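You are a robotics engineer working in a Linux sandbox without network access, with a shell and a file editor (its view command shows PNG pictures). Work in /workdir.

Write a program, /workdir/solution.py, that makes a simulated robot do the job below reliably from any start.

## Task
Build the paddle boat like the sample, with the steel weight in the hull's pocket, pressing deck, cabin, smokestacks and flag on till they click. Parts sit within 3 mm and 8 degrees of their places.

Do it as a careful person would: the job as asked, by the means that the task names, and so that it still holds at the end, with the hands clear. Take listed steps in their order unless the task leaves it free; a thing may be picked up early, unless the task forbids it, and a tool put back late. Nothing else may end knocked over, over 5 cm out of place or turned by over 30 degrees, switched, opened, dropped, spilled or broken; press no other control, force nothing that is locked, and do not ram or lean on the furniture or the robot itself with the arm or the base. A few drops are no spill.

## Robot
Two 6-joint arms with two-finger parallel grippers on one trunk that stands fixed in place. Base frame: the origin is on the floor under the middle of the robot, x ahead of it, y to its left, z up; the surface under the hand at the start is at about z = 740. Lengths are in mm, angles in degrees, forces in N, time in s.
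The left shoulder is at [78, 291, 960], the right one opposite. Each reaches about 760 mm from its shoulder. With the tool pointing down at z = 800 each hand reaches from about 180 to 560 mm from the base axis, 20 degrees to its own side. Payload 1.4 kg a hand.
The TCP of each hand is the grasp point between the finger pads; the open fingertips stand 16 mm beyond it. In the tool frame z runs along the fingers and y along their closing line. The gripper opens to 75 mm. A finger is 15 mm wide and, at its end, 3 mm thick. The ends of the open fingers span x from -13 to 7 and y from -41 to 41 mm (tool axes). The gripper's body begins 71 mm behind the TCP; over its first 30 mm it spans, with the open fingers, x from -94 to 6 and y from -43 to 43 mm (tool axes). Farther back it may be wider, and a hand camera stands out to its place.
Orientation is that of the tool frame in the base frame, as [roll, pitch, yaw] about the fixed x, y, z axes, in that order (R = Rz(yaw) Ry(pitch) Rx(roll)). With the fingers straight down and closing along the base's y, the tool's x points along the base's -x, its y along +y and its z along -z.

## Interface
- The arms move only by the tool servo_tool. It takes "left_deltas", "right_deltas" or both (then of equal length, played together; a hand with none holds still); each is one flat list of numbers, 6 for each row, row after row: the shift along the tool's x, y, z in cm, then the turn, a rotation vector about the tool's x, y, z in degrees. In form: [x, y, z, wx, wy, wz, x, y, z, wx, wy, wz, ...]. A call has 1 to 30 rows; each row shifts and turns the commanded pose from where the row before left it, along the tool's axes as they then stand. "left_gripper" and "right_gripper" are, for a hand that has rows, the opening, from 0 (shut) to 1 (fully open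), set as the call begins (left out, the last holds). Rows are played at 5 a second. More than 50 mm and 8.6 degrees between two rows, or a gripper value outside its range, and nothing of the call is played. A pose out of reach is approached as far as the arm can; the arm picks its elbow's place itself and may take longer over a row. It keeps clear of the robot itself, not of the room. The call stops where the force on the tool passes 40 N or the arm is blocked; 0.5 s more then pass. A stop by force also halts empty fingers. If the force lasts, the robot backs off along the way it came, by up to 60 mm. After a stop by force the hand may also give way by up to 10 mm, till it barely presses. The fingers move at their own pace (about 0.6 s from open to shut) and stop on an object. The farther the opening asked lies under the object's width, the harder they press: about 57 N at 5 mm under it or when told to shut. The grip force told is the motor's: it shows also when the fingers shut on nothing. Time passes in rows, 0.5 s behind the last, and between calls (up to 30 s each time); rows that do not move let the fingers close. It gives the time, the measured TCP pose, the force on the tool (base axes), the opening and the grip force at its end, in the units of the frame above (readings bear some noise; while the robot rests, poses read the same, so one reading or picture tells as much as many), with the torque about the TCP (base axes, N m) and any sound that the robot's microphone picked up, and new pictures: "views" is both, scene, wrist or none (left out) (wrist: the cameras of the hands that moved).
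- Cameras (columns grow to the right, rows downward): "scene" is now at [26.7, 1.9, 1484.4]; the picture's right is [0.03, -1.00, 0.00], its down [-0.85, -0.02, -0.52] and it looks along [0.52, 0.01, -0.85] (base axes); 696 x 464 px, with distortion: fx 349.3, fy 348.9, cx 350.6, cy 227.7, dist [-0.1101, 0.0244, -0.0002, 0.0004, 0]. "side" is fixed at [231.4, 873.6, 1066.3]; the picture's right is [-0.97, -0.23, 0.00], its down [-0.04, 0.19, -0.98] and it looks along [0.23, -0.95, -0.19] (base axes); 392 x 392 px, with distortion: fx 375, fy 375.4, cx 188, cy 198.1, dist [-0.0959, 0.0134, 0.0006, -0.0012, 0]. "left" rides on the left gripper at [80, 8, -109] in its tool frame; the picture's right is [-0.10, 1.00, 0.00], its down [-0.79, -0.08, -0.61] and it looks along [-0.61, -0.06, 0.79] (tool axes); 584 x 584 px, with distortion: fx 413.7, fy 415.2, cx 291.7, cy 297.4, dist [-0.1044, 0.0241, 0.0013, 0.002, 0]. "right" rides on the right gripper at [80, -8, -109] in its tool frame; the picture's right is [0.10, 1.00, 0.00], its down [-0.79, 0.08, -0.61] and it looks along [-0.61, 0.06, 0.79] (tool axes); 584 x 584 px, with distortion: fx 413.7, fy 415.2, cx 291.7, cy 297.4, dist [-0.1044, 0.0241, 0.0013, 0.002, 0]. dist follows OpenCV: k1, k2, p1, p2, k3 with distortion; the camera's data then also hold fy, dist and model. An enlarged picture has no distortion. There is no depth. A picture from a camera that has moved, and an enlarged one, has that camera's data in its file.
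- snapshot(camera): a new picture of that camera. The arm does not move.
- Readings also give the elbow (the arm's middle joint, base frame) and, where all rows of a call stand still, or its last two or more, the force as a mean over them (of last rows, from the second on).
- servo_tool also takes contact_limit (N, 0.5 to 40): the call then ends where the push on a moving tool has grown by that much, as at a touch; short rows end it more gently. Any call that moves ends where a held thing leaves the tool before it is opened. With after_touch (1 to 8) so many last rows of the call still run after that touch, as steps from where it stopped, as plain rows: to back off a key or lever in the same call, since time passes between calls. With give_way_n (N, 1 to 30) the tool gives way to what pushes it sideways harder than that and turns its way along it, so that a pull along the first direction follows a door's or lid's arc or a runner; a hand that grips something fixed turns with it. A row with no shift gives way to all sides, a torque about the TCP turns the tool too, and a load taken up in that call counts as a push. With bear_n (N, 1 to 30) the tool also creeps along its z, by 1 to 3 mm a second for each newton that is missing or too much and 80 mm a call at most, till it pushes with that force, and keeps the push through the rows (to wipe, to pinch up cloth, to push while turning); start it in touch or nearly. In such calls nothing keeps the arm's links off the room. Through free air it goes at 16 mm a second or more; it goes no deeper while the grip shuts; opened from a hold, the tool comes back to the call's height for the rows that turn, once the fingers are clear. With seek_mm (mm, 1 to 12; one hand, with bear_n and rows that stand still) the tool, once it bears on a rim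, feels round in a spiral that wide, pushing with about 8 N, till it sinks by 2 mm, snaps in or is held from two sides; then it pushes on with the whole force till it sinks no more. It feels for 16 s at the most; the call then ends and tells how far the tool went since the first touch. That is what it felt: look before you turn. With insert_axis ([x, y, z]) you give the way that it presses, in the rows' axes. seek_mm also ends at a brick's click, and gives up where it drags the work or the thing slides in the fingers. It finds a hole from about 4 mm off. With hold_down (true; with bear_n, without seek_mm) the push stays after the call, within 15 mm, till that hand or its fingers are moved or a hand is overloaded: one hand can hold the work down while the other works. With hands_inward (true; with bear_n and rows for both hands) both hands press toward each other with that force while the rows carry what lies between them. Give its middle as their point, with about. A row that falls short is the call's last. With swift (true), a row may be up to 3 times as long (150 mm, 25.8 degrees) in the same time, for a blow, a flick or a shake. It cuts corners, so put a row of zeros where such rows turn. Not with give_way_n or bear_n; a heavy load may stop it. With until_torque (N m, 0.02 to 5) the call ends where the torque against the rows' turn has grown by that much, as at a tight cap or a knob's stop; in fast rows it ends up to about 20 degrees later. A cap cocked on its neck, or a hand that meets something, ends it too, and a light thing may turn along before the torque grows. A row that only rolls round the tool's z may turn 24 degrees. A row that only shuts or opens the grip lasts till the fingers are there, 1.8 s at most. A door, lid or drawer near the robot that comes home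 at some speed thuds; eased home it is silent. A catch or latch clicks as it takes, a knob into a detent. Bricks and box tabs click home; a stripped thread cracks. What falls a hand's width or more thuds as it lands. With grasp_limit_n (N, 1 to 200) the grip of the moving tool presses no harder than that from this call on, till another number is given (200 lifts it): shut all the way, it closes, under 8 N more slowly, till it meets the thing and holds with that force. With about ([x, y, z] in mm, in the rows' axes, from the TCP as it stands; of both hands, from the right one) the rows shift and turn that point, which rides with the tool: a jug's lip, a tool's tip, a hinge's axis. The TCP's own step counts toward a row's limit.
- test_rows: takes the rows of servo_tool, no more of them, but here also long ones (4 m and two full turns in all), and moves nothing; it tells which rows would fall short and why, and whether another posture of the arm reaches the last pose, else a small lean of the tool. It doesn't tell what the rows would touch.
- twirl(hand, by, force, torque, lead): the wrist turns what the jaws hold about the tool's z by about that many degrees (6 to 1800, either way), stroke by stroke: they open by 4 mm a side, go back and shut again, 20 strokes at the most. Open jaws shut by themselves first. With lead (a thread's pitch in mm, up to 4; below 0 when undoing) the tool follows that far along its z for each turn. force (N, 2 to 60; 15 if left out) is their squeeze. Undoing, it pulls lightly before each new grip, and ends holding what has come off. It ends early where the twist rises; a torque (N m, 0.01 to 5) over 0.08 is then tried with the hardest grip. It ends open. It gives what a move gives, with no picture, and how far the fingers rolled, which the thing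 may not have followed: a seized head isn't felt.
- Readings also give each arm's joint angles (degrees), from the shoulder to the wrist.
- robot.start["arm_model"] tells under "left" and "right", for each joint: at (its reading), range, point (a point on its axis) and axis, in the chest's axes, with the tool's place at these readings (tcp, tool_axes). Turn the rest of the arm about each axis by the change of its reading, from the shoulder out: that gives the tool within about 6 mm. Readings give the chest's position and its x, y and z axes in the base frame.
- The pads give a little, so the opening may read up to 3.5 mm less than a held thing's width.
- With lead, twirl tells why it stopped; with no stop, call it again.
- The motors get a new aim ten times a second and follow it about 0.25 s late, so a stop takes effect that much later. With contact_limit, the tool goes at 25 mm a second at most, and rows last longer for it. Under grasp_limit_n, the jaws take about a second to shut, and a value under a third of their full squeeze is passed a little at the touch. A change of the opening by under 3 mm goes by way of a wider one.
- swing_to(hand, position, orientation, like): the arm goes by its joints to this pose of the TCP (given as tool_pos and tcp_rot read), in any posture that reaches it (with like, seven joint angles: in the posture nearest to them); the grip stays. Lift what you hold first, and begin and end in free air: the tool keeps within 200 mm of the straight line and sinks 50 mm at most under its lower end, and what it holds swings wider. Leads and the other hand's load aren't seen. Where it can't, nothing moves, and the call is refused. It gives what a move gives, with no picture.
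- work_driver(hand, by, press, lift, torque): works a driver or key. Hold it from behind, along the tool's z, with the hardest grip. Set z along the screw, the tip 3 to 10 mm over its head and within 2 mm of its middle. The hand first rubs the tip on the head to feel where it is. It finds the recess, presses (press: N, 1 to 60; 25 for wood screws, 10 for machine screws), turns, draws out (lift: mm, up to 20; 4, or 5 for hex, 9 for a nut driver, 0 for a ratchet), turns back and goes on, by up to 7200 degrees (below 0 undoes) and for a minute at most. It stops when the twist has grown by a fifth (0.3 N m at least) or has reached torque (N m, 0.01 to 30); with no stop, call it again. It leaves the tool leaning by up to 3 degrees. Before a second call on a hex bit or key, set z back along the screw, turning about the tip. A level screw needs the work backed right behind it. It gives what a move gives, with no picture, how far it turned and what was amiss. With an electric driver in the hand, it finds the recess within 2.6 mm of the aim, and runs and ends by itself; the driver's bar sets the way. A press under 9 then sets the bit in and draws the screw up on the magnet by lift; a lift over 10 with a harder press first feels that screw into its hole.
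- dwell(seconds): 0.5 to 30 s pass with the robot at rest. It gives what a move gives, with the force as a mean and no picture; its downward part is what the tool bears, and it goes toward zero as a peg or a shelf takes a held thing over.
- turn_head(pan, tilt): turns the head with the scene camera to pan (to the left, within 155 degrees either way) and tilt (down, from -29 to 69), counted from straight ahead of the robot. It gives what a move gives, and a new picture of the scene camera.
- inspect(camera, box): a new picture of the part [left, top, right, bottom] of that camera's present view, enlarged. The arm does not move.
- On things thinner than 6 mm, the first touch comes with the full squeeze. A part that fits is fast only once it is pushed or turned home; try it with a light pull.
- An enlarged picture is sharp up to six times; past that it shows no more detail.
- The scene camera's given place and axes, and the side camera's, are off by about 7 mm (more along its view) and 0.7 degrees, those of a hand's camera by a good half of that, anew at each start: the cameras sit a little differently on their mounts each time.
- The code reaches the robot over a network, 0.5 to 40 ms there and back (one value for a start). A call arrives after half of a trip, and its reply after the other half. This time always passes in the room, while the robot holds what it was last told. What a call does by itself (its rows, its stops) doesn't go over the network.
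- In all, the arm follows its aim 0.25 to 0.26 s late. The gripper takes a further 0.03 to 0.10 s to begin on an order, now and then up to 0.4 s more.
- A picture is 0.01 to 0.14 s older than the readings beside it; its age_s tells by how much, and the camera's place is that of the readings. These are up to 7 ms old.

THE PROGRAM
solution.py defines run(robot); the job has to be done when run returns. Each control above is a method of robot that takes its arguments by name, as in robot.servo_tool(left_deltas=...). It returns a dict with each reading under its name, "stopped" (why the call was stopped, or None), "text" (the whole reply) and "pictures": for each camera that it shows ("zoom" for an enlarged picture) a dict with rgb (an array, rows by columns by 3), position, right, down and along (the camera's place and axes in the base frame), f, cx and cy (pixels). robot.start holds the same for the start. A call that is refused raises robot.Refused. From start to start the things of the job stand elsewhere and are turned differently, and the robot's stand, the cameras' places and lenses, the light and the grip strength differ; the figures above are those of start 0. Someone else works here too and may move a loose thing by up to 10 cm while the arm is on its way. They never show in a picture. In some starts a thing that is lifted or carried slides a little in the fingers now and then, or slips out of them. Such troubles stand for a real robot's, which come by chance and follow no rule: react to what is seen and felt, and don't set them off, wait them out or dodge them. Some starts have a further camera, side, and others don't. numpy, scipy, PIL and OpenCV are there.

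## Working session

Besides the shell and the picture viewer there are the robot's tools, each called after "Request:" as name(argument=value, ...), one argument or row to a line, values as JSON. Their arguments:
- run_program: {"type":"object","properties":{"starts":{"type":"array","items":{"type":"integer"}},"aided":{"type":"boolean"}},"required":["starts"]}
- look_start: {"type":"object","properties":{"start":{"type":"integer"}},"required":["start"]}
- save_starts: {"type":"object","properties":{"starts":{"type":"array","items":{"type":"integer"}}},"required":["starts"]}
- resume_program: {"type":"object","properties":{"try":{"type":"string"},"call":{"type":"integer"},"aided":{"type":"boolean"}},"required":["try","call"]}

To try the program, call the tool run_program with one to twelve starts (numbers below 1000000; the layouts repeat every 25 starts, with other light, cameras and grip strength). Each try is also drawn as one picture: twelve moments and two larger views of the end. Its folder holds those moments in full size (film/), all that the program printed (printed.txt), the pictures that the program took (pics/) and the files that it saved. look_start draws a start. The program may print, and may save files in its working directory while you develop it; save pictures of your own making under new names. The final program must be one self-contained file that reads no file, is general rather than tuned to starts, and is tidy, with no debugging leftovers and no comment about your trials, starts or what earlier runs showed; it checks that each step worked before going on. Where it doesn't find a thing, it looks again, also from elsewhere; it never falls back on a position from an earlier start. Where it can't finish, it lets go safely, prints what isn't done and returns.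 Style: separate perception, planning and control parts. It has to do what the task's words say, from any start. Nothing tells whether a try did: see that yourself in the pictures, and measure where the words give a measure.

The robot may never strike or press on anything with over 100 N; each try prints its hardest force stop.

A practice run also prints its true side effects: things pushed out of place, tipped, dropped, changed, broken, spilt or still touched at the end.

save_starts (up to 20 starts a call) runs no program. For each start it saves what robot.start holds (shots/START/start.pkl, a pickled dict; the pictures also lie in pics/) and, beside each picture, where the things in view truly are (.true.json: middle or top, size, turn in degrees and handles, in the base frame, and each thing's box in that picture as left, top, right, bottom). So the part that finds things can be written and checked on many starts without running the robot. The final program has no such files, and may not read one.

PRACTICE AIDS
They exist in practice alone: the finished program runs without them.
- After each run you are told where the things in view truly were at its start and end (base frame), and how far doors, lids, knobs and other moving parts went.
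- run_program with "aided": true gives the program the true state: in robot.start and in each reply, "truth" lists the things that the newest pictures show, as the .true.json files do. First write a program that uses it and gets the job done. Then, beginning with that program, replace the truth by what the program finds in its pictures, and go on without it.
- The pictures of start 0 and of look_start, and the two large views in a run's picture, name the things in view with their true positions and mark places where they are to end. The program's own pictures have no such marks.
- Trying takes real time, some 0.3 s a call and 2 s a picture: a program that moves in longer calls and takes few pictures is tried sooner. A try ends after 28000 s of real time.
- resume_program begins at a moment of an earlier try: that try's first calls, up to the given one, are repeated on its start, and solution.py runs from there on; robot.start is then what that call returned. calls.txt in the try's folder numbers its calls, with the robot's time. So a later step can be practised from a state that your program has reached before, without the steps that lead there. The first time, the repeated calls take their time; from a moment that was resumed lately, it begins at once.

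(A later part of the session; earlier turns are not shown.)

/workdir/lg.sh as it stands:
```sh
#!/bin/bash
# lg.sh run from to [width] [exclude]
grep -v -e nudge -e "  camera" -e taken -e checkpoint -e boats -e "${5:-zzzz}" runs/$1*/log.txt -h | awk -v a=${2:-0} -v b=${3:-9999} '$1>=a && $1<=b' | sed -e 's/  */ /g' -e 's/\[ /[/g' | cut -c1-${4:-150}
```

```bash
cd /workdir; cat dev/eyes.py dev/scene.py
```

```text
from see import *
from arm import *

SEARCH_ORDER = (CABIN, AXLE, STACK, RING, FLAG, DECK, WEIGHT)
HEAD_TILT = 57.0
FAINT, CLOSE_SURE, HELD_SURE = 0.4, 0.48, 0.36     # scores of a fit: worth a closer look, and good enough
HIDDEN = 0.6                                # the hidden share of a part from which on it can't be fitted
HELD = (3.0, 0.7, 3.0, 2.0, 8.0, 2.0)       # how a part may lie between the pads, in the tool's axes
UNMOVED = (0.3, 0.3, 0.3, 0.5, 1.0, 0.5)    # how it may lie if it has not slid since the last look
SEATED = (1.0, 2.0, 0.4, 1.0, 2.0, 1.5)     # how it may lie in a loose fit
SET_DOWN = (2.0, 2.0, 1.2, 4.0, 4.0, 6.0)   # how a part may lie just after it was let go


def table_points(step):
    x, y = np.meshgrid(np.arange(TABLE[0], TABLE[1] - 20, step), np.arange(TABLE[2], TABLE[3] + 1, step))
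    return np.c_[x.ravel(), y.ravel(), np.zeros(x.size)]


def corners_of(kind, pose, margin=0.0):
    low, high = kind.shape.low - margin, kind.shape.high + margin
    return apply(pose, [(x, y, z) for x in (low[0], high[0]) for y in (low[1], high[1]) for z in (low[2], high[2])])


def best_fit(finder, part, spread, carrier=()):
    """Fits a part and the camera, starting from where the part was and, if need be, from around there."""
    kind, camera = part.kind, finder.picture.chain[0]
    starts = [(part.pose, np.zeros(6))]
    if carrier:
        starts += [(part.pose, (0, 0, 0, 0, angle, 0)) for angle in (-15, 15)]
    elif not part.plain:
        view = unit(camera.M[:3, 3] - part.middle)
        starts += [(pose, np.zeros(6)) for pose in propped(kind, part.pose) if (pose @ inverse(part.pose))[:3, 2] @ view > 0.25]
    starts += [(part.pose, aside) for aside in 6.0 * np.vstack([np.eye(3, 6), -np.eye(3, 6)])]
    first, tries = camera.M, []
    for guess, aside in starts:
        camera.M = first
        tries.append((finder.fit(kind, guess, spread, carrier, aside), camera.M, camera.covariance, finder.matches))
        if tries[-1][0].score > (0.62 if part.plain and not carrier else kind.plain):
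            break
    seen, camera.M, camera.covariance, finder.matches = max(tries, key=lambda fit: fit[0].score)
    return seen


def outline_support(matches):
    """The share of all the matched outlines that the picture bears out; little outline counts as little support."""
    lengths = np.array([match.lengths[match.outline].sum() for match in matches])
    return lengths @ [match.support() for match in matches] / (lengths.sum() + 60.0)


class Eyes:
    """Takes the pictures, and from them keeps the scene and the arms' models true. It moves no arm."""

    def __init__(self, rig):
        self.rig, self.scene = rig, None
        self.lenses = rig.robot.start["pictures"]
        self.white = {}
        self.unseen = table_points(20.0)

    def head_view(self, pan):
        return self.rig.call("turn_head", pan=float(pan), tilt=HEAD_TILT)["pictures"]["scene"]

    def find_hull(self):
        """The robot's base in the hull's frame, roughly."""
        for pan in (0, -40, 40):
            data = self.head_view(pan)
            for hull in Finder(Picture(data, white=whiteness(data["rgb"])), [], BOARD_HEIGHT).find(EMPTY_HULL):
                return inverse(hull.pose)
        raise Setback("the hull is not in sight")

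    def head_picture(self, base, boat):
        """A sharp picture of the whole bench, placed by the boats, with the base that follows from it."""
        x, y, _ = inverse(base)[:3, 3]
        lens = self.head_view(np.degrees(np.arctan2(y, x)))
        points = np.vstack([table_points(20.0) + [0, 0, z] for z in (TABLE_TOP, 40.0)])
        pixels = lens_pixels(lens, apply(inverse(base @ reported_pose(lens)), points))
        size = np.array(lens["rgb"].shape[1::-1])
        tile, low, high = size // 4, np.maximum(pixels.min(0), 0), np.minimum(pixels.max(0), size)
        counts = np.ceil((high - low - 10) / (tile - 10)).astype(int)
        tiles = []
        for left in np.linspace(low[0], high[0] - tile[0], counts[0]):
            for top in np.linspace(low[1], high[1] - tile[1], counts[1]):
                corner = np.maximum([left, top], 0).astype(int)
                if ((pixels > corner) & (pixels < corner + tile)).all(1).sum() > 5:
                    tiles.append(self.rig.call("inspect", camera="scene", box=np.r_[corner, corner + tile].tolist())["pictures"]["zoom"])
        picture, base, support = place_head(mosaic(tiles), base, boat)
        log("head", support)  # dev
        if support < 0.4:
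            raise Setback("the boat does not look as it should")
        return picture, base

    def survey(self):
        """Finds the loose parts with the head camera. The arms must be parked."""
        if self.scene is None:
            picture, base = self.head_picture(self.find_hull(), HULL)
            self.scene = Scene(base)
        else:
            picture, _ = self.head_picture(self.scene.base, self.scene.boat)
        scene = self.scene
        earlier, scene.loose = scene.loose, []
        robot = scene.robot_body({hand: arm.q for hand, arm in self.rig.arms.items()})
        finder = Finder(picture, scene.bodies() + [robot])
        for kind in SEARCH_ORDER:
            scene.loose += finder.find(kind, scene.lacking(kind))
        for kind, seat in scene.open_steps()[:1]:
            if scene.lacking(kind):
                seen = finder.fit(kind, seat, SET_DOWN)
                log("at seat", kind.name, seen.score, seen.pose[:3, 3] - seat[:3, 3])  # dev
                scene.loose += [seen] if seen.score > kind.sure else []
        points = table_points(20.0)
        pixels = picture.project(points)
        self.unseen = points[~picture.inside(pixels) | (cast(picture, scene.bodies()[:2] + [robot], pixels)[2] >= 0)]
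        for part in earlier:
            if scene.lacking(part.kind) and all(np.linalg.norm(part.middle - other.middle) > 17 for other in scene.loose):
                scene.loose.append(part)
        log_survey(picture, scene)  # dev

    def review(self):
        """Looks at the boat with the head. A part that a later step has shifted in its loose fit counts as loose again."""
        scene = self.scene
        picture, _ = self.head_picture(scene.base, scene.boat)
        for kind, seat in BUILD_ORDER:
            if kind in (AXLE, RING):
                part = next(part for part in scene.built if part.kind is kind)
                scene.set_built(other for other in scene.built if other is not part)
                finder = Finder(picture, scene.bodies())
                seen = finder.fit(kind, part.pose, SEATED)
                log("REVIEW", kind.name, seen.score, seen.pose[:3, 3] - seat[:3, 3])  # dev
                log_picture("review", picture, finder.matches, False)  # dev
                if seen.score > HELD_SURE and np.hypot(*seat_error(kind, seen.pose, seat)[:2]) < 2.2:
                    scene.set_built(scene.built + [part])
                else:
                    scene.loose.append(seen)

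    def hand_bodies(self, arm, camera, matched=False):
        tool = [camera, inverse(arm.model.mount)]
        return ([Body(shape, tool + [shift(y=side * arm.opening / 2)], matched) for side, shape in FINGERS.items()]
                + [Body(CARRIAGE, tool, False)])

    def hand_picture(self, arm, focus=None):
        """A picture from a hand's camera, enlarged on some points or whole, and that camera's pose to be fitted."""
        expected, covariance, _ = arm.model.expect(arm.angles)
        camera = Pose(expected, covariance)
        camera.M = arm.bias @ expected
        lens = self.lenses[arm.hand]
        if focus is None:
            data = self.rig.call("snapshot", camera=arm.hand)["pictures"][arm.hand]
        else:
            size = lens["rgb"].shape[0]
            pixels = np.clip(lens_pixels(lens, apply(inverse(camera.M), focus)), 0, size)
            half = np.clip(np.ptp(pixels, axis=0).max() / 2, size / 7, size / 2)
            middle = np.clip((pixels.min(0) + pixels.max(0)) / 2, half, size - half)
            corner = (middle - half).astype(int)
            data = self.rig.call("inspect", camera=arm.hand, box=np.r_[corner, corner + int(2 * half)].tolist())["pictures"]["zoom"]
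        white = self.white.setdefault(arm.hand, whiteness(data["rgb"]))
        dump_view(data, arm, self, camera)  # dev
        return Picture(data, [camera], white), camera

    def accept(self, arm, camera):
        """Takes a fitted camera as the truth of where the hand is."""
        log("  camera", untwist(inverse(camera.prior) @ camera.M))  # dev
        arm.model.learn(arm.angles, camera.M, camera.covariance)
        arm.bias = camera.M @ inverse(arm.model.expect(arm.angles)[0])

    def fit_mount(self, arm, picture):
        """Finds how the camera sits on the hand, from the open fingers in its picture."""
        mount = Pose(arm.model.rated_mount, [2.5, 2.5, 4.0, 0.3, 0.3, 0.3])
        chain, picture.chain = picture.chain, [mount]
        matches = align([picture], [Body(shape, [shift(y=side * arm.opening / 2)]) for side, shape in FINGERS.items()]
                        + [Body(CARRIAGE, [UPRIGHT], False)], (25.0, 15.0, 8.0, 5.0))
        log("mount", untwist(inverse(mount.prior) @ mount.M), np.array([100 * m.support(2.5) for m in matches]))  # dev
        log_picture("mount", picture, matches)  # dev
        arm.model.rated_mount, picture.chain = mount.M, chain

    def sight_boats(self, arm, first=False):
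        """Learns where the hand is from the boats in its picture; tells whether they were seen well."""
        picture, camera = self.hand_picture(arm)
        if first:
            self.fit_mount(arm, picture)
            camera = Pose(*arm.model.expect(arm.angles)[:2])
            picture.chain = [camera]
        bodies, hand = self.scene.bodies(matched=True), self.hand_bodies(arm, camera)
        recentre(picture, camera, bodies[:2], hand)
        matches = align([picture], bodies + hand, (20.0, 12.0, 7.0, 4.0, 3.0))
        support = outline_support(matches)
        log("boats", support)  # dev
        log_picture("boats", picture, matches)  # dev
        if support > 0.55:
            self.accept(arm, camera)
        return support > 0.55

    def place_camera(self, arm, picture, screens):
        """Fits a hand's camera to the boats, with some bodies in the way; returns the boats as bodies.

        Where they do not show as expected, the arm's model is doubted and they are sought farther off."""
        camera, boats = picture.chain[0], self.scene.bodies(matched=True)[:2]
        start, reaches = camera.M, scale_at(picture, arm.tool[:3, 3]) * np.array([7.0, 4.0, 2.0, 1.0])
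        matches = align([picture], boats + screens, reaches[2:], 250)
        best = (outline_support(matches), camera.M, camera.information, arm.model)
        doubted = arm.model.doubted()
        for by_colour in (False, True):
            if matches and best[0] < 0.65:
                camera.M, camera.information = start, np.linalg.inv(doubted.expect(arm.angles)[1])
                if by_colour:
                    recentre(picture, camera, boats, screens)
                support = outline_support(align([picture], boats + screens, reaches, 250))
                if support > max(best[0] + 0.12, 0.45):
                    best = (support, camera.M, camera.information, doubted)
        log("  placed", best[0], best[3] is doubted, untwist(inverse(start) @ best[1]))  # dev
        support, camera.M, camera.information, arm.model = best
        return self.scene.bodies(matched=support > 0.25)[:2]

    def finder(self, arm, focus, part):
        """A finder for one part, loose or held, in an enlarged picture from a hand's camera."""
        picture, camera = self.hand_picture(arm, focus)
        others = self.scene.bodies(part)[2:] + self.hand_bodies(arm, camera)
        own = Body(part.kind.shape, [camera, inverse(arm.model.mount), part.pose], False) if part is arm.held else part.body()
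        return Finder(picture, self.place_camera(arm, picture, others + [own]) + others)

    def sight(self, arm, part, spread=None):
        """Fits a part that is not in the hand, starting from where it was; tells whether it is there.

        One that the boat hides is taken to be there."""
        finder = self.finder(arm, corners_of(part.kind, part.pose, 14.0 if spread is None else 25.0), part)
        if self.scene.hidden(part, arm.eye) > HIDDEN:
            return self.take(arm, finder, part, Part(part.kind, part.pose, 1.0), CLOSE_SURE)
        return self.take(arm, finder, part, best_fit(finder, part, spread), CLOSE_SURE)

    def sight_held(self, arm, seat):
        """Fits the part in the hand, together with the boat under it; tells whether it is there."""
        part, kind = arm.held, arm.held.kind
        placed = Part(kind, arm.tool @ part.pose)
        finder = self.finder(arm, np.vstack([corners_of(kind, placed.pose, 8.0), corners_of(kind, seat, 24.0)]), part)
        camera = finder.picture.chain[0]
        carrier = [camera, inverse(arm.model.mount)]
        guess = Part(kind, shift(*-part.felt) @ part.pose, 1.0)
        if self.scene.hidden(placed, arm.eye) > HIDDEN / 2:
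            seen = guess
        elif not part.score:
            seen = best_fit(finder, guess, HELD, carrier)
        else:
            seen = finder.fit(kind, guess.pose, UNMOVED, carrier)
            if seen.score < part.score - 0.15 or np.any(np.array(gap(seen.pose, guess.pose)) > (0.4, 1.2)):
                slid = best_fit(finder, guess, HELD, carrier)
                seen = slid if slid.score > seen.score + 0.05 else seen
        return self.take(arm, finder, part, Part(kind, shift(*part.felt) @ seen.pose, seen.score), HELD_SURE)

    def take(self, arm, finder, part, seen, least):
        """Takes a sighting as the truth about a part and the hand, if it is good enough."""
        log("sight", part.kind.name, seen.score, untwist(inverse(part.pose) @ seen.pose), np.array([100 * m.support() for m in finder.matches]))  # dev
        log_picture(part.kind.name, finder.picture, finder.matches)  # dev
        if seen.score > least:
            part.pose, part.score = unspun(part.kind, seen.pose, part.pose), seen.score
            part.plain |= seen.score > part.kind.plain
            self.accept(arm, finder.picture.chain[0])
        return seen.score > least

    def search(self, arm, kind, lost=None):
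        """Looks for a part of a kind in the whole of a hand's picture; enters it in the scene if a closer look agrees."""
        picture, camera = self.hand_picture(arm)
        if lost in self.scene.loose:
            self.scene.loose.remove(lost)
        self.place_camera(arm, picture, self.scene.bodies()[2:] + self.hand_bodies(arm, camera))
        picture.chain = [camera.M]
        bodies = self.scene.bodies() + self.hand_bodies(arm, camera.M)
        log_picture("search", picture, [])  # dev
        for level in (None,) + self.scene.levels() * bool(picture.inside(picture.project(HULL.centre))):
            spread = level and LEANING
            for part in Finder(picture, bodies, level).find(kind, 2, FAINT, spread):
                log("search", level, kind.name, part.score, part.middle)  # dev
                if level is None or box_gap(part.middle[:2], HULL.low[:2], HULL.high[:2]) < 5.0:
                    finder = self.finder(arm, corners_of(kind, part.pose, 14.0), part)
                    if self.take(arm, finder, part, best_fit(finder, part, spread), kind.sure):
                        return self.scene.loose.append(part)
from fit import *
from models import *
from kin import *


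def within(box, points, margin=0.0):
    x, y = points[..., 0], points[..., 1]
    return (x > box[0] - margin) & (x < box[1] + margin) & (y > box[2] - margin) & (y < box[3] + margin)


def ground(points, margin=0.0):
    """Height of the board or the table under each point."""
    return np.where(within(BOARD, points, margin), 0.0, TABLE_TOP)


def off_board(point):
    """The direction that leads off the board at the edge nearest to a point."""
    x, y, _ = point
    return np.array([(-1, 0, 0), (1, 0, 0), (0, -1, 0), (0, 1, 0)])[np.argmax([BOARD[0] - x, x - BOARD[1], BOARD[2] - y, y - BOARD[3]])]


def nearest_twin(kind, pose, seat):
    return min((seat @ twin for twin in kind.twins), key=lambda twin: gap(pose, twin)[1])


def seat_error(kind, pose, seat):
    """How a part lies off its seat: sideways and upward in mm, and the angle."""
    def off_axis(axis):
        return np.degrees(np.arccos(min(1.0, abs(pose[:3, axis] @ seat[:3, axis]))))

    angle = gap(pose, nearest_twin(kind, pose, seat))[1] if kind.axis is None else off_axis(kind.axis)
    if kind is WEIGHT:
        angle = max(off_axis(0), angle / 2)     # its roll is seen only half as well
    return np.linalg.norm(pose[:2, 3] - seat[:2, 3]), pose[2, 3] - seat[2, 3], angle


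def unspun(kind, pose, like):
    """A part's pose; if the part is round, turned about its axis to lie like another."""
    return pose if kind.axis is None else pose @ turn(kind.axis, untwist(inverse(pose) @ like)[3 + kind.axis])


def along_sight(pose, eye, rise):
    """The shift along the line of sight that makes a pose rise by that much."""
    ray = pose[:3, 3] - eye
    return ray * rise / ray[2]


def laid(pose, rest):
    """A pose brought to the height and the level of a rest."""
    miss = offset(rest, pose)
    return frame(turn(2, miss[5])[:3, :3] @ rest[:3, :3], rest[:3, 3] + [*miss[:2], 0])


def started(part, seat):
    """Whether a part lies in the fit of a seat, so that it need not be lifted."""
    aside, above, angle = seat_error(part.kind, part.pose, seat)
    depth = min(part.kind.lead - part.kind.bite, 10.0 if part.kind.clicks else 3.0)
    return part.kind is not WEIGHT and aside < (4.5 if part.kind is AXLE else 2.2) and above < depth and angle < 5.0


class Part:
    def __init__(self, kind, pose, score=0.0):
        self.kind, self.pose, self.score = kind, pose, score
        self.plain = False          # whether a hand's camera has had a plain view of it
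        self.felt = np.zeros(3)     # what touch has added to its seen place in the hand

    @property
    def middle(self):
        return apply(self.pose, self.kind.shape.centre)

    def body(self):
        return Body(self.kind.shape, [self.pose], matched=False)


class Scene:
    """What is known of the bench: the robot's base in the hull's frame, the loose parts and the boat so far."""

    def __init__(self, base):
        self.base, self.loose, self.built = base, [], []
        self.boat = HULL

    def set_built(self, parts):
        self.built = list(parts)
        self.boat = merged([(HULL, UPRIGHT)] + [(part.kind.shape, part.pose, part.kind.clicks) for part in self.built])

    def open_steps(self):
        return [(kind, seat) for kind, seat in BUILD_ORDER
                if not any(part.kind is kind and gap(part.pose, seat)[0] < 8.0 for part in self.built)]

    def levels(self):
        """The heights on the boat at which a dropped part can come to lie."""
        kinds = [part.kind for part in self.built]
        return (DECK_TOP, ROOF_TOP if CABIN in kinds else DECK_TOP + 11.7) if DECK in kinds else (5.0, HULL.high[2])

    def lacking(self, kind):
        """How many parts of a kind are not accounted for."""
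        return sum(k is kind for k, _ in BUILD_ORDER) - sum(part.kind is kind for part in self.loose + self.built)

    def bodies(self, without=None, matched=False):
        """All that can show in a picture; the two boats can serve to place the camera."""
        return ([Body(self.boat, [UPRIGHT], matched), Body(SAMPLE_BOAT, [UPRIGHT], matched), Body(FITTINGS, [UPRIGHT], False)]
                + [part.body() for part in self.loose if part is not without])

    def hidden(self, part, eye):
        """The share of a part that the boat hides from an eye."""
        sights = apply(part.pose, part.kind.shape.skin[::25]) - eye
        return np.mean(self.boat.cast(eye, unit(sights))[0] < np.linalg.norm(sights, axis=1) - 12.0)

    def robot_body(self, joints):
        """The robot's stand and arms, as far as they hide the bench from the head."""
        shape = Shape()
        shape.slab(rectangle(*STAND[:4]), *STAND[4:], GREY)
        cube = np.array([(x, y, z) for x in (-1, 1) for y in (-1, 1) for z in (-1, 1)])
        for hand, q in joints.items():
            balls = [middle + 0.65 * radius * cube for middle, radius in zip(*arm_balls(hand, q))]
            for a, b in zip(balls, balls[1:]):
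                shape.solid(np.vstack([a, b]), GREY)
        return Body(shape.done(), [self.base], matched=False)


def resting(shape, M, level=None):
    """The poses in which a shape with this turn and middle can lie: flat, or leaning over the board's edge."""
    middle = apply(M, shape.centre)
    if level is not None:
        return [shift(z=level - apply(M, shape.vertices)[:, 2].min()) @ M]
    skin = apply(M, shape.skin[::1 + len(shape.skin) // 1500]) - middle
    low = skin[skin[:, 2] < skin[:, 2].min() + 2.5]
    on_board = within(BOARD, low + middle)
    poses = []
    if within(BOARD, middle + low.mean(0), 4.0):
        poses += resting(shape, M, 0.0)
    if not within(BOARD, low + middle, -6.0).any():
        poses += resting(shape, M, TABLE_TOP)
    if on_board.all() or not on_board.any():
        return poses or resting(shape, M, TABLE_TOP)
    outward = off_board(middle + low[~on_board].mean(0))
    if (low[on_board] @ outward).max() < 12:
        axis = np.cross([0, 0, 1], outward)
        for angle in np.arange(4, 46, 2):
            R = rotvec(np.radians(angle) * axis)
            points = skin @ R.T + middle
            floor = ground(points)
            rise = floor - points[:, 2]
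            if floor[rise.argmax()] < 0:
                poses.append(frame(R, middle + [0, 0, rise.max()]) @ shift(*-middle) @ M)
                break
    return poses or resting(shape, M, TABLE_TOP)


def propped(kind, M):
    """Other poses in which a part that reaches over the board's edge could lean on it."""
    points = apply(M, kind.shape.vertices)
    if within(BOARD, points).all() or not within(BOARD, points, 12.0).any():
        return []
    outward = off_board(points.mean(0))
    foot = points[np.argmax(points @ (outward - [0, 0, 0.5]))]
    return [shift(*foot[:2], TABLE_TOP) @ frame(rotvec(np.radians(angle) * np.cross([0, 0, 1], outward))) @ shift(*-foot) @ M
            for angle in ((-10, 10) if kind.lean(M) > 5.0 else (12, 24))]
```

```bash
cd /workdir; cat dev/arm.py; ./lg.sh 030_start217 0 9999 170 "route\|lined\|sight" | head -150
```

```text
from kin import *
from devlog import *  # dev


STRETCHED = 30.0    # the elbow angle under which the arm gets hard to steer


class Setback(Exception):
    """A step did not go as planned."""


class Rig:
    """The robot's controls, its newest readings and the clicks heard so far."""

    def __init__(self, robot):
        self.robot, self.clicks = robot, 0
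        self.arms = {hand: Arm(self, hand, robot.start) for hand in HANDS}

    def call(self, control, **arguments):
        try:
            reply = getattr(self.robot, control)(**arguments)
        except self.robot.Refused as refusal:
            raise Setback(f"{control} was refused: {refusal}")
        log_reply(control, reply)  # dev
        if "left_tool_pos" in reply:
            for arm in self.arms.values():
                arm.read(reply)
        self.clicks += any(sound in reply["text"].lower() for sound in ("snap", "click"))
        return reply


def read_pose(reading, hand):
    roll, pitch, yaw = reading[hand + "_tcp_rot"]
    return shift(*reading[hand + "_tool_pos"]) @ turn(2, yaw) @ turn(1, pitch) @ turn(0, roll)


class Arm:
    """Moves one soft arm by its joints. Poses are true ones in the hull's frame, once the arm has its model."""

    def __init__(self, rig, hand, reading):
        self.rig, self.hand = rig, hand
        self.model, self.bias = None, np.eye(4)
        self.q, self.slack = None, np.zeros(6)
        self.read(reading)
        self.command, self.adrift = self.q.copy(), True
        self.bands = {1: DEAD_BAND.copy(), -1: DEAD_BAND.copy()}
        self.held, self.width = None, 0.0

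    def read(self, reading):
        q = np.delete(reading[self.hand + "_joint angles"], 2)
        told, tool = read_pose(reading, self.hand), forward(self.hand, q)
        weights = np.array([0.16] * 3 + [0.85] * 3)    # the joints' noise over the pose's
        J = jacobian(self.hand, q, (0, 0, 0)) * weights[:, None]
        q = q + np.linalg.solve(J.T @ J + np.eye(6), J.T @ (offset(tool, told) * weights))
        if self.q is not None:
            self.slack = np.clip(self.slack + q - self.q, -BACKLASH, BACKLASH)
        self.q, self.opening = q, reading[self.hand + "_opening"]
        self.force = np.array(reading[self.hand + "_contact_force"])

    @property
    def angles(self):
        """The joints beyond their backlash."""
        return self.q - self.slack

    @property
    def holding(self):
        return self.held is not None and self.opening > self.width - 4.5

    @property
    def tool(self):
        return self.bias @ self.model.tool(self.angles)

    @property
    def eye(self):
        return (self.tool @ self.model.mount)[:3, 3]

    def joints(self, tool):
        """Joint angles for a tool pose. Rather than stretch the arm out, the tool leans outward a little."""
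        tool = inverse(self.bias) @ tool
        across = unit(np.cross(tool[:3, 3] - self.model.footing()[:3] @ np.r_[arm_root(self.hand), 1], [0, 0, 1]))
        for lean in np.arange(0.0, 12.0, 0.5):
            q = self.model.joints(frame(rotvec(np.radians(lean) * across) @ tool[:3, :3], tool[:3, 3]))
            if q[2] > STRETCHED and joint_margin(q) > -3.0:
                return q
        raise Setback("a pose is out of reach")

    def send(self, commands, opening=None, rest=1):
        """Plays joint commands as rows, and then rows that stand still."""
        rows, reached = [], []
        last = self.command
        for q in list(commands) + list(commands[-1:]) * rest:
            q = np.clip(q, JOINT_LOW - [0, 0, 6, 0, 0, 0], JOINT_HIGH)
            far, turned = gap(forward(self.hand, last), forward(self.hand, q))
            steps = np.linspace(last, q, 2 + int(max(far / 42.0, turned / 7.8)))
            for a, b in zip(steps, steps[1:]):
                rows.append(untwist(inverse(forward(self.hand, a)) @ forward(self.hand, b)) * [0.1, 0.1, 0.1, 1, 1, 1])
                reached.append(b)
            last = q
        for k in range(0, len(rows), 30):
            arguments = {self.hand + "_deltas": np.ravel(rows[k:k + 30]).tolist()}
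            if opening is not None:
                arguments[self.hand + "_gripper"] = float(np.clip(opening / 75.0, 0, 1))
            reply = self.rig.call("servo_tool", **arguments)
            self.command = reached[k:k + 30][-1]
            if reply["stopped"] or "out of reach" in reply["text"]:
                self.command, self.adrift = self.q.copy(), True
                if "left the tool" in reply["text"]:
                    self.width = np.inf
                raise Setback(reply["stopped"] or "a row was out of reach")

    def anchor(self):
        """In free air: makes the robot's commanded pose, which rows only ever shift, the one that is kept here."""
        M = forward(self.hand, self.command)
        angles = np.degrees([np.arctan2(M[2, 1], M[2, 2]), -np.arcsin(M[2, 0]), np.arctan2(M[1, 0], M[0, 0])])
        self.rig.call("swing_to", hand=self.hand, position=M[:3, 3].tolist(), orientation=angles.tolist(),
                      like=np.insert(self.command, 2, 0.0).tolist())
        self.adrift = False

    def lead(self, directions):
        """What friction takes from the command of joints that turn these ways."""
        return np.where(directions > 0, self.bands[1], self.bands[-1]) * directions

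    def follow(self, legs, pace=35.0, opening=None, rest=1):
        """Goes along legs, each a list of joint angles, easing in and out of each; pace is in mm a row."""
        commands, last, directions = [], self.angles, np.zeros(6)
        for leg in legs:
            way = np.array([last] + list(leg))
            tools = [forward(self.hand, q) for q in way]
            lengths = [max(*np.array(gap(a, b)) / [pace, min(6.5, pace / 3.0)], 1e-6) for a, b in zip(tools, tools[1:])]
            along = np.r_[0, np.cumsum(np.maximum(lengths, np.abs(np.diff(way, axis=0)).max(1) / 7.0))]
            count = int(np.ceil(along[-1] + 1.2 * min(along[-1], 1.0)))
            speeds = np.minimum(1.0, 0.35 * np.minimum(np.arange(count) + 1, count - np.arange(count)))
            for s in np.cumsum(speeds) / speeds.sum() * along[-1]:
                q = np.array([np.interp(s, along, column) for column in way.T])
                moving = (np.abs(q - last) > 0.04) | ((directions == 0) & (np.abs(way[-1] - way[0]) > 0.08))
                directions = np.where(moving, np.sign(q - last), directions)
                commands.append(q + BACKLASH * directions + self.lead(directions))
                last = q
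        start = self.q
        self.send(commands, opening, rest)
        self.note_friction(np.where(np.abs(self.q - start) > 0.3, directions, 0))

    def note_friction(self, directions):
        lag = (self.command - self.q) * directions
        for way, band in self.bands.items():
            usual = (directions == way) & (np.abs(lag - band) < 0.5)
            band[usual] += 0.25 * (lag - band)[usual]

    def straight(self, start, goal):
        """Joint angles along the straight line between two tool poses."""
        count = 1 + int(max(np.array(gap(start, goal)) / [10.0, 4.0]))
        return [self.joints(blend(start, goal, t)) for t in np.linspace(0, 1, count + 1)[1:]]

    def line(self, goal, pace=10.0, tolerance=None):
        """Goes straight to a tool pose; with a tolerance, it then works off what friction left."""
        self.follow([self.straight(self.tool, goal)], pace)
        if tolerance is not None:
            self.settle(lambda: (self.miss(goal), self.jacobian((0, 0, 0))), (1, 1, 0.7, 0.4, 0.4, 0.4), tolerance, 6)

    def miss(self, goal, point=(0, 0, 0)):
        """What is left to a goal: the shift of a point in the tool's frame, and the turn; in the hull's axes."""
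        return offset(self.tool, goal, point)

    def jacobian(self, point):
        return np.kron(np.eye(2), self.model.footing()[:3, :3]) @ jacobian(self.hand, self.q, point)

    def aim(self, goal, point, hover):
        """What would be left to a goal once the shoulder alone had brought a point to its height, and its Jacobian.

        In place of the height it tells how far the point is from hovering that much over the goal."""
        J, miss = self.jacobian(point), self.miss(goal, point)
        sinking = np.outer(J[:, 1], np.eye(6)[2]) / J[2, 1]
        sinking[2, 2] = 0.0
        return miss - sinking @ miss + hover * np.eye(6)[2], J - sinking @ J

    def settle(self, left, weights, tolerance, tries=10):
        """Nudges the joints through their friction till what is left, a miss and its Jacobian, is small."""
        weights, driven = np.asarray(weights, float), np.ones(6, bool)
        for attempt in range(tries + 1):
            miss, J = left()
            log("    nudge", miss, self.command - self.q)  # dev
            if attempt == tries or np.linalg.norm(miss * weights) < tolerance:
                log("  settle", attempt, miss)  # dev
                return
            step = best_nudge(J * weights[:, None], miss * weights)
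            directions = np.sign(step)
            step += np.abs(directions) * (BACKLASH * directions - self.slack)
            band = np.abs(self.lead(directions))
            lag = directions * np.clip((self.command - self.q) * directions, 0.75 * band, 2.0 * band)
            idle, driven = np.where(driven, self.eased(), self.command), directions != 0
            before = self.q  # dev
            self.send([np.where(driven, self.q + lag + step, idle)])
            log("    nudged", np.round(step * 100), np.round((self.q - before) * 100))  # dev

    def eased(self):
        """Commands that leave the joints where they are, well inside their friction."""
        return self.q + 0.3 * (self.command - self.q)

    def sink(self, depth, point):
        """Lowers a point by the shoulder alone, which keeps a truer line than all joints together."""
        start, target = self.eased(), self.eased()
        start[1] = max(self.command[1], self.q[1] + 0.7 * self.bands[1][1])
        target[1] = max(self.command[1], self.q[1] + self.bands[1][1]) - depth / self.jacobian(point)[2, 1]
        self.send(list(np.linspace(start, target, 2 + int(depth / 2.5))))

    def feel_down(self):
        """Lowers the tool till something stops it."""
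        for _ in range(25):
            height = self.tool[2, 3]
            self.follow([self.straight(self.tool, shift(z=-8.0) @ self.tool)], 4.0)
            if self.tool[2, 3] > height - 4.0:
                return

    def beyond(self, force, point):
        """What the commands need on top for a point of the tool to push with a force, in the hull's axes."""
        return push_offset(self.hand, self.q, point, self.model.footing()[:3, :3].T @ np.asarray(force, float))

    def shove(self, forces, point):
        """Adds one force after the other to what a point that rests on something pushes with."""
        stops = [self.command] + [self.command + self.beyond(force, point) for force in forces]
        self.send([a + min(t, 1.0) * (b - a) for a, b in zip(stops, stops[1:]) for t in (0.35, 0.7, 1.05, 1.4)])

    def rub(self, force, point):
        """Pushes a point that rests on something sideways, with a force that goes round twice."""
        phases = np.linspace(0, 1, 17)[1:]
        sizes = force * np.minimum(0.5 + 0.6 * phases, 6.0 * (1 - phases))
        sides = np.c_[sizes * np.cos(4 * np.pi * phases), sizes * np.sin(4 * np.pi * phases), 0 * phases]
        self.send([self.command + self.beyond(side, point) for side in sides])

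    def push(self, force, point, goal, pace=2.5):
        """Makes a point of the tool push with a force once it is at a goal nearby; pace is in degrees a row."""
        target = self.joints(goal) + self.slack + self.beyond(force, point)
        self.send(list(np.linspace(self.command, target, 2 + int(np.abs(target - self.command).max() / pace))[1:]))

    def grip(self, opening):
        self.send([self.command], opening, rest=0)


JOINT_SETS = [[j for j in range(6) if mask >> j & 1] for mask in range(1, 64)]


def best_nudge(J, miss):
    """The small step of a few joints that is expected to leave the least, given that each joint moves jerkily."""
    jerk = (np.array([0.09, 0.12, 0.28, 0.08, 0.1, 0.1]) * np.linalg.norm(J, axis=0)) ** 2
    best = (np.inf, None)
    for joints in JOINT_SETS:
        step = np.zeros(6)
        step[joints] = np.linalg.solve(J[:, joints].T @ J[:, joints] + 0.05 * np.eye(len(joints)), J[:, joints].T @ miss)
        left = ((miss - J @ step) ** 2).sum() + jerk[joints].sum() + 0.02 * ((J * step) ** 2).sum()
        if left < best[0]:
            best = (left, step)
    return best[1]
 12 10 head 0.96
 12 10 found cabin 0.83 [-156.4 -147.3 12. ] lean 19 up 0.9
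 12 10 found paddle wheel axle 0.95 [-257.6 -73.2 17.8] lean 0 up 1.0
 12 10 found smokestack 0.93 [322.6 -99.4 13.5] lean 0 up 1.0
 12 10 found smokestack 0.92 [126.2 -8.5 13.4] lean 0 up 1.0
 12 10 found life ring 0.87 [205.2 -84.4 5. ] lean 0 up 1.0
 12 10 found flag 0.88 [316.8 -39.1 23.4] lean 0 up 1.0
 12 10 found deck 0.95 [-230.5 70.3 11.8] lean 0 up 1.0
 12 10 found steel weight 1.00 [-43. -128.8 5.5] lean 0 up 1.0
 14 18 mount [-0.2 1. 9.6 -0.2 0. -0.1] [100. 100.]
 19 33 calibrated left 3 [-0.1 0.2 0.2 -1.4 -1.7 1.3 -1.5 5.6 2.2 0.2 -0.8 0.3 0.1 -0. -0.3 -0. -0. -0. ]
 22 41 mount [0.9 -1.3 -0.3 0. 0.2 0.1] [99.1 99.5]
 27 54 calibrated right 3 [-0.1 0. 0. 0. 0.2 -2.2 0.1 5.9 -1. 0.1 -0.8 -0.3 -0.1 -0.1 -0. -0. 0.1 0.1]
 27 54 PLAN steel weight left 7.69 final True w 40 64.00 64.00 [-43. -128.8 5.5] tilt [44.9 45. ]
 30 64 placed 0.64 False [0.2 0.2 0. 0. 0. 0. ]
 32 66 placed 0.69 False [0.1 -1.3 0.2 -0.2 0.1 -0. ]
 33 68 settle 0 [-0.2 0.7 -1. 0.2 0. -0.1]
 34 69 gripped 38.90 40
 37 75 placed 0.78 False [-0.7 -0.9 0.9 -0.1 -0. -0.1]
 39 78 settle 1 [-0.8 0.1 1.2 0.2 0. 0.2]
 40 78 placed 0.75 False [0.3 0.2 -0.5 -0.4 -0.1 -0.2]
 42 80 placed 0.80 False [-0. -0.3 0.6 -0.2 0. 0.1]
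 43 80 placed 0.81 False [-0.1 -0.1 0.1 -0.1 0. 0. ]
 43 80 felt -0.68 [-3.2 6.3 4. 0.4 -0.2 -0.3] [-5.9 4.4 2.9]
 48 86 settle 3 [-0.4 -0.6 -0.6 0. 0.2 0.1]
 49 86 placed 0.90 False [0. -0.4 0.4 0.2 0. 0.1]
 53 90 settle 4 [0.3 0.4 2.2 0.4 0.1 0. ]
 54 90 placed 0.87 False [-0.1 -0.3 0. 0.1 0. 0. ]
 58 99 placed 0.86 False [1.2 0.8 0.8 -0.3 0.2 -0. ]
 58 99 sunk 0.80 [0. 0.] [-9.9 -0.8 3.6 0.3 1.2 1. ] [-6.8 4.2 2.7]
 61 104 settle 1 [0.2 0.2 2.6 0.1 -0. -0.2]
 62 104 placed 0.87 False [-1.4 -0.6 -0.7 0.3 -0.2 0. ]
 64 106 settle 1 [0.2 0.6 2. 0.3 -0.3 -0.1]
 65 106 placed 0.88 False [-0.1 -0. 0. -0. 0. 0.1]
 69 115 placed 0.86 False [1.4 0.3 0.4 -0.3 0.2 -0. ]
 69 115 sunk 0.80 [0. 0.] [-11. -1.3 3.5 0.3 1.6 1. ] [-6.3 4.1 1.5]
 72 120 settle 1 [0.1 0.5 0.3 0.3 -0.1 -0. ]
 73 120 placed 0.88 False [-1.2 -0.4 -0.4 0.2 -0.2 -0. ]
 75 122 settle 2 [0. 0.5 1.6 0.2 -0.6 0.2]
 76 122 placed 0.88 False [-0. 0.3 0.1 -0. 0. 0. ]
 80 132 placed 0.86 False [0.9 0.1 0.4 -0.2 0.1 -0.1]
 80 132 sunk 0.80 [0. 0.] [-9.2 -2.4 3.5 0.2 1.5 0.5] [-5.8 4.2 2.2]
 84 137 settle 2 [-0.4 -0.2 2.2 -0.2 -0. 0.6]
 85 137 placed 0.87 False [-1.1 -0.2 -0.4 0.3 -0.2 0. ]
 89 141 settle 4 [-0.2 -0.3 1. -0.5 0.3 -0.4]
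 90 141 placed 0.89 False [-0.1 -0.2 -0.1 -0. -0. 0. ]
 94 151 placed 0.88 False [0.7 0.6 0.4 -0.3 0.1 -0.1]
 94 151 sunk 0.80 [0. 0.] [-9.1 -1.2 3.5 0.5 1.2 1. ] [-10.1 7.3 3. ]
 98 156 settle 2 [0.2 -0.1 3.3 -0.4 0.3 -0.2]
 99 156 placed 0.87 False [-1. -0.3 -0.4 0.3 -0.2 0. ]
102 159 settle 2 [-0.6 0.2 1.1 -0.1 0. 0. ]
103 159 placed 0.88 False [0.6 -0.4 0. -0. 0.1 0.1]
107 169 placed 0.85 False [-0.4 0.7 0. -0.3 -0. -0.2]
107 169 sunk 0.80 [0. 0.] [-3.9 -3.8 3.6 -0. 0.8 0.3] [-7.2 3.4 2.5]
111 174 settle 2 [-0.4 -0.4 -0.9 -0.8 0.2 0.6]
112 174 placed 0.88 False [0.2 -0.7 -0.1 0.3 0. 0.1]
116 184 placed 0.86 False [1.1 0.9 0.6 -0.3 0.2 -0.1]
116 184 sunk 0.80 [0. 0.] [-9.5 -2.2 3.5 0.6 1.2 0.5] [-6.1 2.9 2.5]
121 191 settle 3 [-0.5 -0.6 -0.8 -0.7 0. 0.4]
122 191 placed 0.87 False [-1. -0.9 -0.7 0.3 -0.2 0.1]
125 193 settle 3 [0.6 0.2 2.3 -0.9 -0.3 0.1]
126 193 placed 0.86 False [-0.1 0.7 0.2 -0.1 0. 0. ]
130 204 placed 0.85 False [0.5 -0. 0.2 -0.2 0.1 -0.2]
130 204 sunk 0.80 [0. 0.] [-7.3 -2. 3.6 0.4 0.9 0.4] [-5.3 3. 2.2]
137 212 settle 5 [0.1 0.6 0.6 -0.4 0.2 0.7]
138 212 placed 0.86 False [-0.6 -0.8 -0.3 0.3 -0.1 0.1]
140 214 settle 2 [-0.3 0. 2.3 -0.8 0.3 0.4]
141 214 placed 0.86 False [-0.1 0.3 0. 0. -0. -0. ]
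145 224 placed 0.86 False [1.8 0.2 0.7 -0.3 0.3 0. ]
145 224 sunk 0.80 [0. 0.] [-10.2 -0.9 3.5 0.8 1.3 0.7] [-6.1 3.2 3.3]
146 225 SETBACK the steel weight does not go in
149 231 placed 0.66 False [1.1 0.2 -0.2 -0.1 0.2 0. ]
153 236 placed 0.68 True [-1.2 -0.6 1.7 0. -0.6 0.3]
153 236 PLAN steel weight left 7.94 final True w 40 64.00 64.00 [-36. -104.1 5.1] tilt [39.8 40. ]
155 239 placed 0.74 True [2.5 -4. 1.9 -0.8 -0.5 0.3]
157 241 placed 0.70 False [-0.5 0.4 0. 0.1 0.1 -0. ]
160 245 settle 2 [-0.4 -0.6 -1.4 -0.8 0.4 0.1]
161 246 gripped 38.90 40
164 252 placed 0.86 False [1.5 -0.3 2.2 0.3 0.1 -0.2]
171 259 settle 6 [-0.3 -0.1 -1.5 -0.9 -0. 0.8]
172 259 placed 0.83 False [-1.9 0.7 -0.2 -0.2 -0.2 0. ]
182 269 settle 10 [-0.4 0.7 -2.5 -1.8 -0.3 0.4]
183 269 placed 0.77 False [0.3 -0.6 0.1 0.1 0.1 -0. ]
185 271 placed 0.73 False [-0.2 0.5 0.4 -0.1 -0. -0. ]
186 271 placed 0.81 False [-0. -0.4 -0.5 -0.3 0. -0. ]
186 271 felt 0.13 [4.9 3.9 4.3 2.8 -0.2 -0.4] [-3.1 2.7 3.3]
191 277 settle 3 [0.3 0.4 2.4 -0.7 -0.1 0.1]
192 277 placed 0.85 False [0.5 -1.1 0.2 0.1 0.1 0.2]
197 282 settle 4 [-0.5 -0.4 -0.3 -1. -0. 0.6]
198 282 placed 0.82 False [-0.2 -0.2 -0.3 -0. -0.1 -0.1]
202 292 placed 0.74 False [-0.6 1.5 0.5 0.1 0. -0.1]
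202 292 sunk 0.80 [0. 0.] [-2.4 -3. 3.9 -0.1 0.9 -0.2] [-7.2 4.1 2. ]
210 301 settle 6 [-0.4 0. 0.9 -0.4 0.2 -0. ]
211 301 placed 0.87 False [0.1 -1.3 -0.6 -0.1 -0. 0.1]
215 312 placed 0.85 False [0.4 0.7 0.7 -0.2 0.1 -0.1]
215 312 sunk 0.80 [0. 0.] [-0.4 1.5 0.3 1.2 -0. 0.3] [-5.2 4.1 -0.1]
217 314 placed 0.85 False [0. -0.1 -0.5 0. 0. 0.1]
217 314 lowered [-0.4 1.7 0.3 1.2 -0.1 0.3] [-7.5 4.4 0.4]
218 314 placed 0.85 False [-0. -0. -0. -0. 0. 0.]
222 322 placed 0.91 False [0.4 0.9 -0.5 -0.1 0.1 -0.2]
222 322 RESULT steel weight [0.2 -0.2 0. ] 1.31 clicked False
222 322 PLAN paddle wheel axle left 5.09 final True w 6 30.00 30.00 [-257.6 -73.2 17.8] tilt [45.8 45. ]
224 328 placed 0.16 False [-1. -0.1 -0.5 -0.1 -0.1 -0.1]
226 330 placed 0.22 False [-0.2 0.3 -0.1 -0.1 -0. -0. ]
228 333 settle 1 [0.1 -1. -0.2 -0.4 0.1 -0.5]
229 334 gripped 4.30 6
232 340 placed 0.83 False [0.6 0.4 -0.6 0.3 -0. -0. ]
240 348 settle 7 [-0.4 -0.4 0.1 -0.6 0.2 0.2]
241 348 placed 0.86 False [-0.2 -0.3 -0.1 -0.1 -0.1 0. ]
243 350 placed 0.91 False [-0.2 -0.1 0.1 -0.1 0. -0. ]
243 350 sunk 0.80 [0. 0.] [-0.5 -2.4 18.1 0.1 0.1 -0.3] [-0.3 0.6 1.4]
245 353 placed 0.89 False [-0.1 0.3 -0.1 0.1 -0. 0. ]
245 353 lowered [0.8 -0.4 2.4 0.2 -0.3 0. ] [-2.6 0.9 2. ]
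247 355 placed 0.90 False [-0. 0.1 0.1 -0. 0. 0. ]
247 355 lowered [0.8 -0.3 -0.4 0.3 -0.4 0.1] [1. -1. 3.7]
248 355 placed 0.90 False [-0. 0. 0. 0. 0. -0.]
251 358 placed 0.76 False [0.3 -0.1 0.2 0.2 0. 0. ]
251 358 RESULT paddle wheel axle [0.5 0.1 -0.6] 0.16 clicked False
251 358 PLAN deck left 4.88 final True w 44 68.00 68.00 [-230.5 70.3 11.8] tilt [45. 45.]
253 364 placed 0.00 False [0. 0. 0. 0. 0. 0.]
255 365 placed 0.00 False [-0. 0.2 0. -0.1 -0. -0. ]
257 368 settle 1 [-0.2 -0.3 -1.6 -0.6 -0.1 0.3]
258 370 gripped 42.90 44
261 375 placed 0.84 False [-1.2 0.6 -0.7 0.2 -0.1 0.1]
265 380 settle 3 [-0.2 -0.2 2.1 0. -0.3 -0. ]
266 380 placed 0.82 False [1.1 -0.2 0.3 -0.1 0.2 -0. ]
268 382 settle 2 [0.1 0.5 1.1 0.1 0.1 0.1]
269 382 placed 0.85 False [0. 0. 0.2 0. 0. 0. ]
271 384 placed 0.68 False [-0.2 0.2 0.3 0. -0. 0. ]
271 384 sunk 0.80 [0. 0.] [-0.2 -0.3 1.5 0.2 -0.2 -0.2] [-3.7 3.6 1.8]
272 385 lowered [0.6 -0.1 -1.3 -0.3 0.1 0.1] [-6.7 4.5 1.7]
273 386 pushed 3.00 [0.8 0.3 -0.5 -0.2 0.1 0.1] [-0.1 0.9 2.9]
274 387 >> heard: snap
274 387 pushed 5.00 [0.1 1.1 1. -0.2 0.1 0.1] [-3.5 1.7 3.9]
276 388 placed 0.78 False [0.3 -0.4 0.2 -0. 0. -0.1]
279 392 placed 0.85 False [-0.7 0.4 0.3 0.1 0. 0. ]
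279 392 RESULT deck [-0.3 0.5 -0.2] 0.92 clicked True
279 392 PLAN life ring right 6.00 final True w 28 52.00 38.00 [205.2 -84.4 5. ] tilt [49.9 50. ]
282 404 placed 0.78 False [0.3 -0.4 0.5 -0.1 0.1 0.1]
283 404 placed 0.74 False [-0.3 -0.4 1.9 0. 0.1 0.1]
283 404 search None life ring 0.71 [241.1 -46.8 4.7]
284 404 placed 0.58 False [-0.3 1.3 1.4 0.3 0.2 0.3]
284 404 SETBACK the life ring is not where it was
284 404 PLAN life ring right 6.39 final True w 28 52.00 38.00 [240.7 -46. 4.5] tilt [50.1 50. ]
286 412 placed 0.82 False [0.5 -0.3 -0. -0.2 0. 0. ]
288 413 placed 0.77 False [0.2 -0.1 0.1 -0.1 -0. -0. ]
289 415 settle 0 [0.2 0. -0.9 -0.1 0.1 -0. ]
290 416 gripped 25.40 28
293 423 placed 0.73 False [-1.3 -0.3 0.7 0.3 -0.1 0.2]
295 426 settle 1 [-0.3 -0.1 -2.1 0.5 0.4 0.1]
```

```bash
cd /workdir; ./lg.sh 030_start217 295 9999 170 "route\|lined\|sight\|placed\|settle" | head -120; tail -20 runs/030_start217/printed.txt
```

```text
298 428 sunk 0.80 [0. 0.] [0.6 -0.7 15.5 -1.1 0.1 -0. ] [-3.6 -3. 1.6]
300 431 lowered [-0.7 1.2 1. 0.5 0.3 -0. ] [1. -0.1 2.5]
304 434 RESULT life ring [0.1 0.4 0.1] 0.74 clicked False
304 434 PLAN cabin left 0.61 final False w 40 64.00 64.00 [-156.4 -147.3 12. ] tilt [16.8 10. ]
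311 458 gripped 38.90 40
318 469 PLAN cabin left 4.99 final True w 56 75.00 75.00 [-189. -96.9 15.8] tilt [45.2 45. ]
326 487 gripped 54.80 56
335 499 sunk 0.80 [0. 0.] [0.1 -0.1 11. 0.3 -0. 0. ] [-1.6 2.1 1.4]
338 504 sunk 1.30 [0. 0.] [-0.3 0. 2.6 0.3 0.2 0.1] [-3.4 2.3 0.6]
339 506 lowered [-0.3 -0.8 -1.6 -0.5 0. -0. ] [-1.5 0.1 1.7]
340 507 >> heard: snap
340 507 pushed 3.00 [0.2 -0. 0.1 -0.4 -0. -0. ] [9. -7.3 2.4]
345 512 RESULT cabin [-0.1 0.8 0.2] 1.13 clicked True
345 512 PLAN smokestack right 3.99 final True w 19 43.00 43.00 [126.2 -8.5 13.4] tilt [45. 45.]
352 527 gripped 17.50 19
362 539 sunk 0.80 [0. 0.] [-0.5 -0.6 6.8 -0.1 -0.9 1.2] [-6.8 -2.4 1.1]
365 545 sunk 1.30 [0. 0.] [-2.8 0.7 6.6 -0. -0.7 1.5] [-6.1 -3.6 0.7]
368 550 sunk None [0. 0.] [-2.8 2.8 5.4 0.2 -0.6 1.4] [2.3 1.2 1.7]
369 552 lowered [2. -3.2 -0.3 -0.7 -0. -0.4] [6. 4.2 -0.3]
370 553 pushed 3.00 [1.6 -2.8 0.4 -0.6 -0. -0.3] [1.5 0.5 2.3]
371 554 >> heard: snap
371 554 pushed 5.00 [1.3 -1.9 1.7 -0.3 -0. -0.2] [1.1 0.4 4. ]
376 559 RESULT smokestack [-1. 1.8 -0.3] 1.80 clicked True
376 559 PLAN smokestack right 4.00 final True w 19 43.00 43.00 [322.6 -99.4 13.5] tilt [45. 45.]
382 570 gripped 17.50 19
390 582 sunk 0.80 [0. 0.] [0.1 -0.2 4. -1.2 -0.1 -0.2] [-7.4 -3.8 0.2]
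391 584 >> heard: snap
391 584 lowered [0.7 -0.3 -0.6 0.2 -0.1 -0. ] [8.2 2.4 0.3]
396 588 RESULT smokestack [-0.5 0.4 0.2] 1.31 clicked True
396 588 PLAN flag right 1.29 final False w 16 40.00 40.00 [316.8 -39.1 23.4] tilt [10.1 10. ]
403 604 gripped 14.90 16
411 620 PLAN flag right 7.08 final True w 16 40.00 40.00 [226.5 -93.8 23.6] tilt [54.4 55. ]
417 632 gripped 14.20 16
427 645 sunk 0.80 [0. 0.] [-0.4 -0.4 7. -0.7 -0.2 0.4] [-7.9 -1.4 1.6]
428 648 lowered [2.6 -4.3 -7.4 -0.9 -0.6 -0.4] [5. 0.1 2.7]
429 649 pushed 3.00 [2.6 -4.3 -6.9 -1. -0.6 -0.4] [5.9 0.1 4.2]
430 650 pushed 5.00 [2.3 -4.2 -6.1 -0.9 -0.5 -0.3] [2.5 0.4 5.7]
431 651 pushed 7.00 [2.1 -3.9 -5.1 -0.8 -0.4 -0.2] [3.2 0.6 7.8]
433 656 pushed 9.00 [1.7 -3.4 -4.1 -0.6 -0.3 -0.1] [3.7 1. 9.5]
435 661 >> stopped in row 2 (right hand): the arm was blocked; the commanded pose is now the measured one
435 661 SETBACK stopped in row 2 (right hand): the arm was blocked; the commanded pose is now the measured one
444 680 PLAN flag right 7.17 final True w 16 40.00 40.00 [75.3 -61.2 23. ] tilt [50.2 50. ]
451 692 gripped 14.50 16
472 716 sunk 0.80 [0. 0.] [-0.2 0.7 6.8 0.1 -0.3 0. ] [-5. -1.5 1.7]
473 718 >> heard: snap
473 718 lowered [0.8 -0.5 0.1 -0.1 -0.6 0. ] [4.7 0.6 2.6]
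478 723 RESULT flag [-1.3 0.6 0.3] 2.38 clicked True
486 729 head 0.92
486 729 REVIEW paddle wheel axle 0.93 [0.2 -2.3 -0.1]
486 729 REVIEW life ring 0.80 [0.4 -1.1 -0. ]
488 736 search None paddle wheel axle 0.86 [-18.6 -1.4 18.2]
489 736 SETBACK no grip reaches the paddle wheel axle
491 739 search None paddle wheel axle 0.88 [-19.1 -1.3 18.2]
492 739 SETBACK no grip reaches the paddle wheel axle
494 742 search None paddle wheel axle 0.88 [-18.5 -1.4 18.1]
495 742 SETBACK no grip reaches the paddle wheel axle
497 745 search None paddle wheel axle 0.87 [-19. -1.4 17.8]
498 745 SETBACK no grip reaches the paddle wheel axle
500 748 search None paddle wheel axle 0.87 [-18.8 -1.3 18.1]
501 748 SETBACK no grip reaches the paddle wheel axle
503 751 search None paddle wheel axle 0.87 [-18.6 -1.3 18.1]
504 751 SETBACK no grip reaches the paddle wheel axle
506 754 search None paddle wheel axle 0.87 [-18.5 -1.3 18.1]
507 754 SETBACK no grip reaches the paddle wheel axle
509 757 search None paddle wheel axle 0.87 [-19. -1.3 18. ]
510 757 SETBACK no grip reaches the paddle wheel axle
512 760 search None paddle wheel axle 0.89 [-19. -1.4 18.2]
513 760 SETBACK no grip reaches the paddle wheel axle
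Setback: the steel weight does not go in.
Setback: the life ring is not where it was.
Setback: stopped in row 2 (right hand): the arm was blocked; the commanded pose is now the measured one.
Setback: no grip reaches the paddle wheel axle.
Setback: no grip reaches the paddle wheel axle.
Setback: no grip reaches the paddle wheel axle.
Setback: no grip reaches the paddle wheel axle.
Setback: no grip reaches the paddle wheel axle.
Setback: no grip reaches the paddle wheel axle.
Setback: no grip reaches the paddle wheel axle.
Setback: no grip reaches the paddle wheel axle.
Setback: no grip reaches the paddle wheel axle.
Stopped: the paddle wheel axle could not be fitted.
Not done: paddle wheel axle.
```

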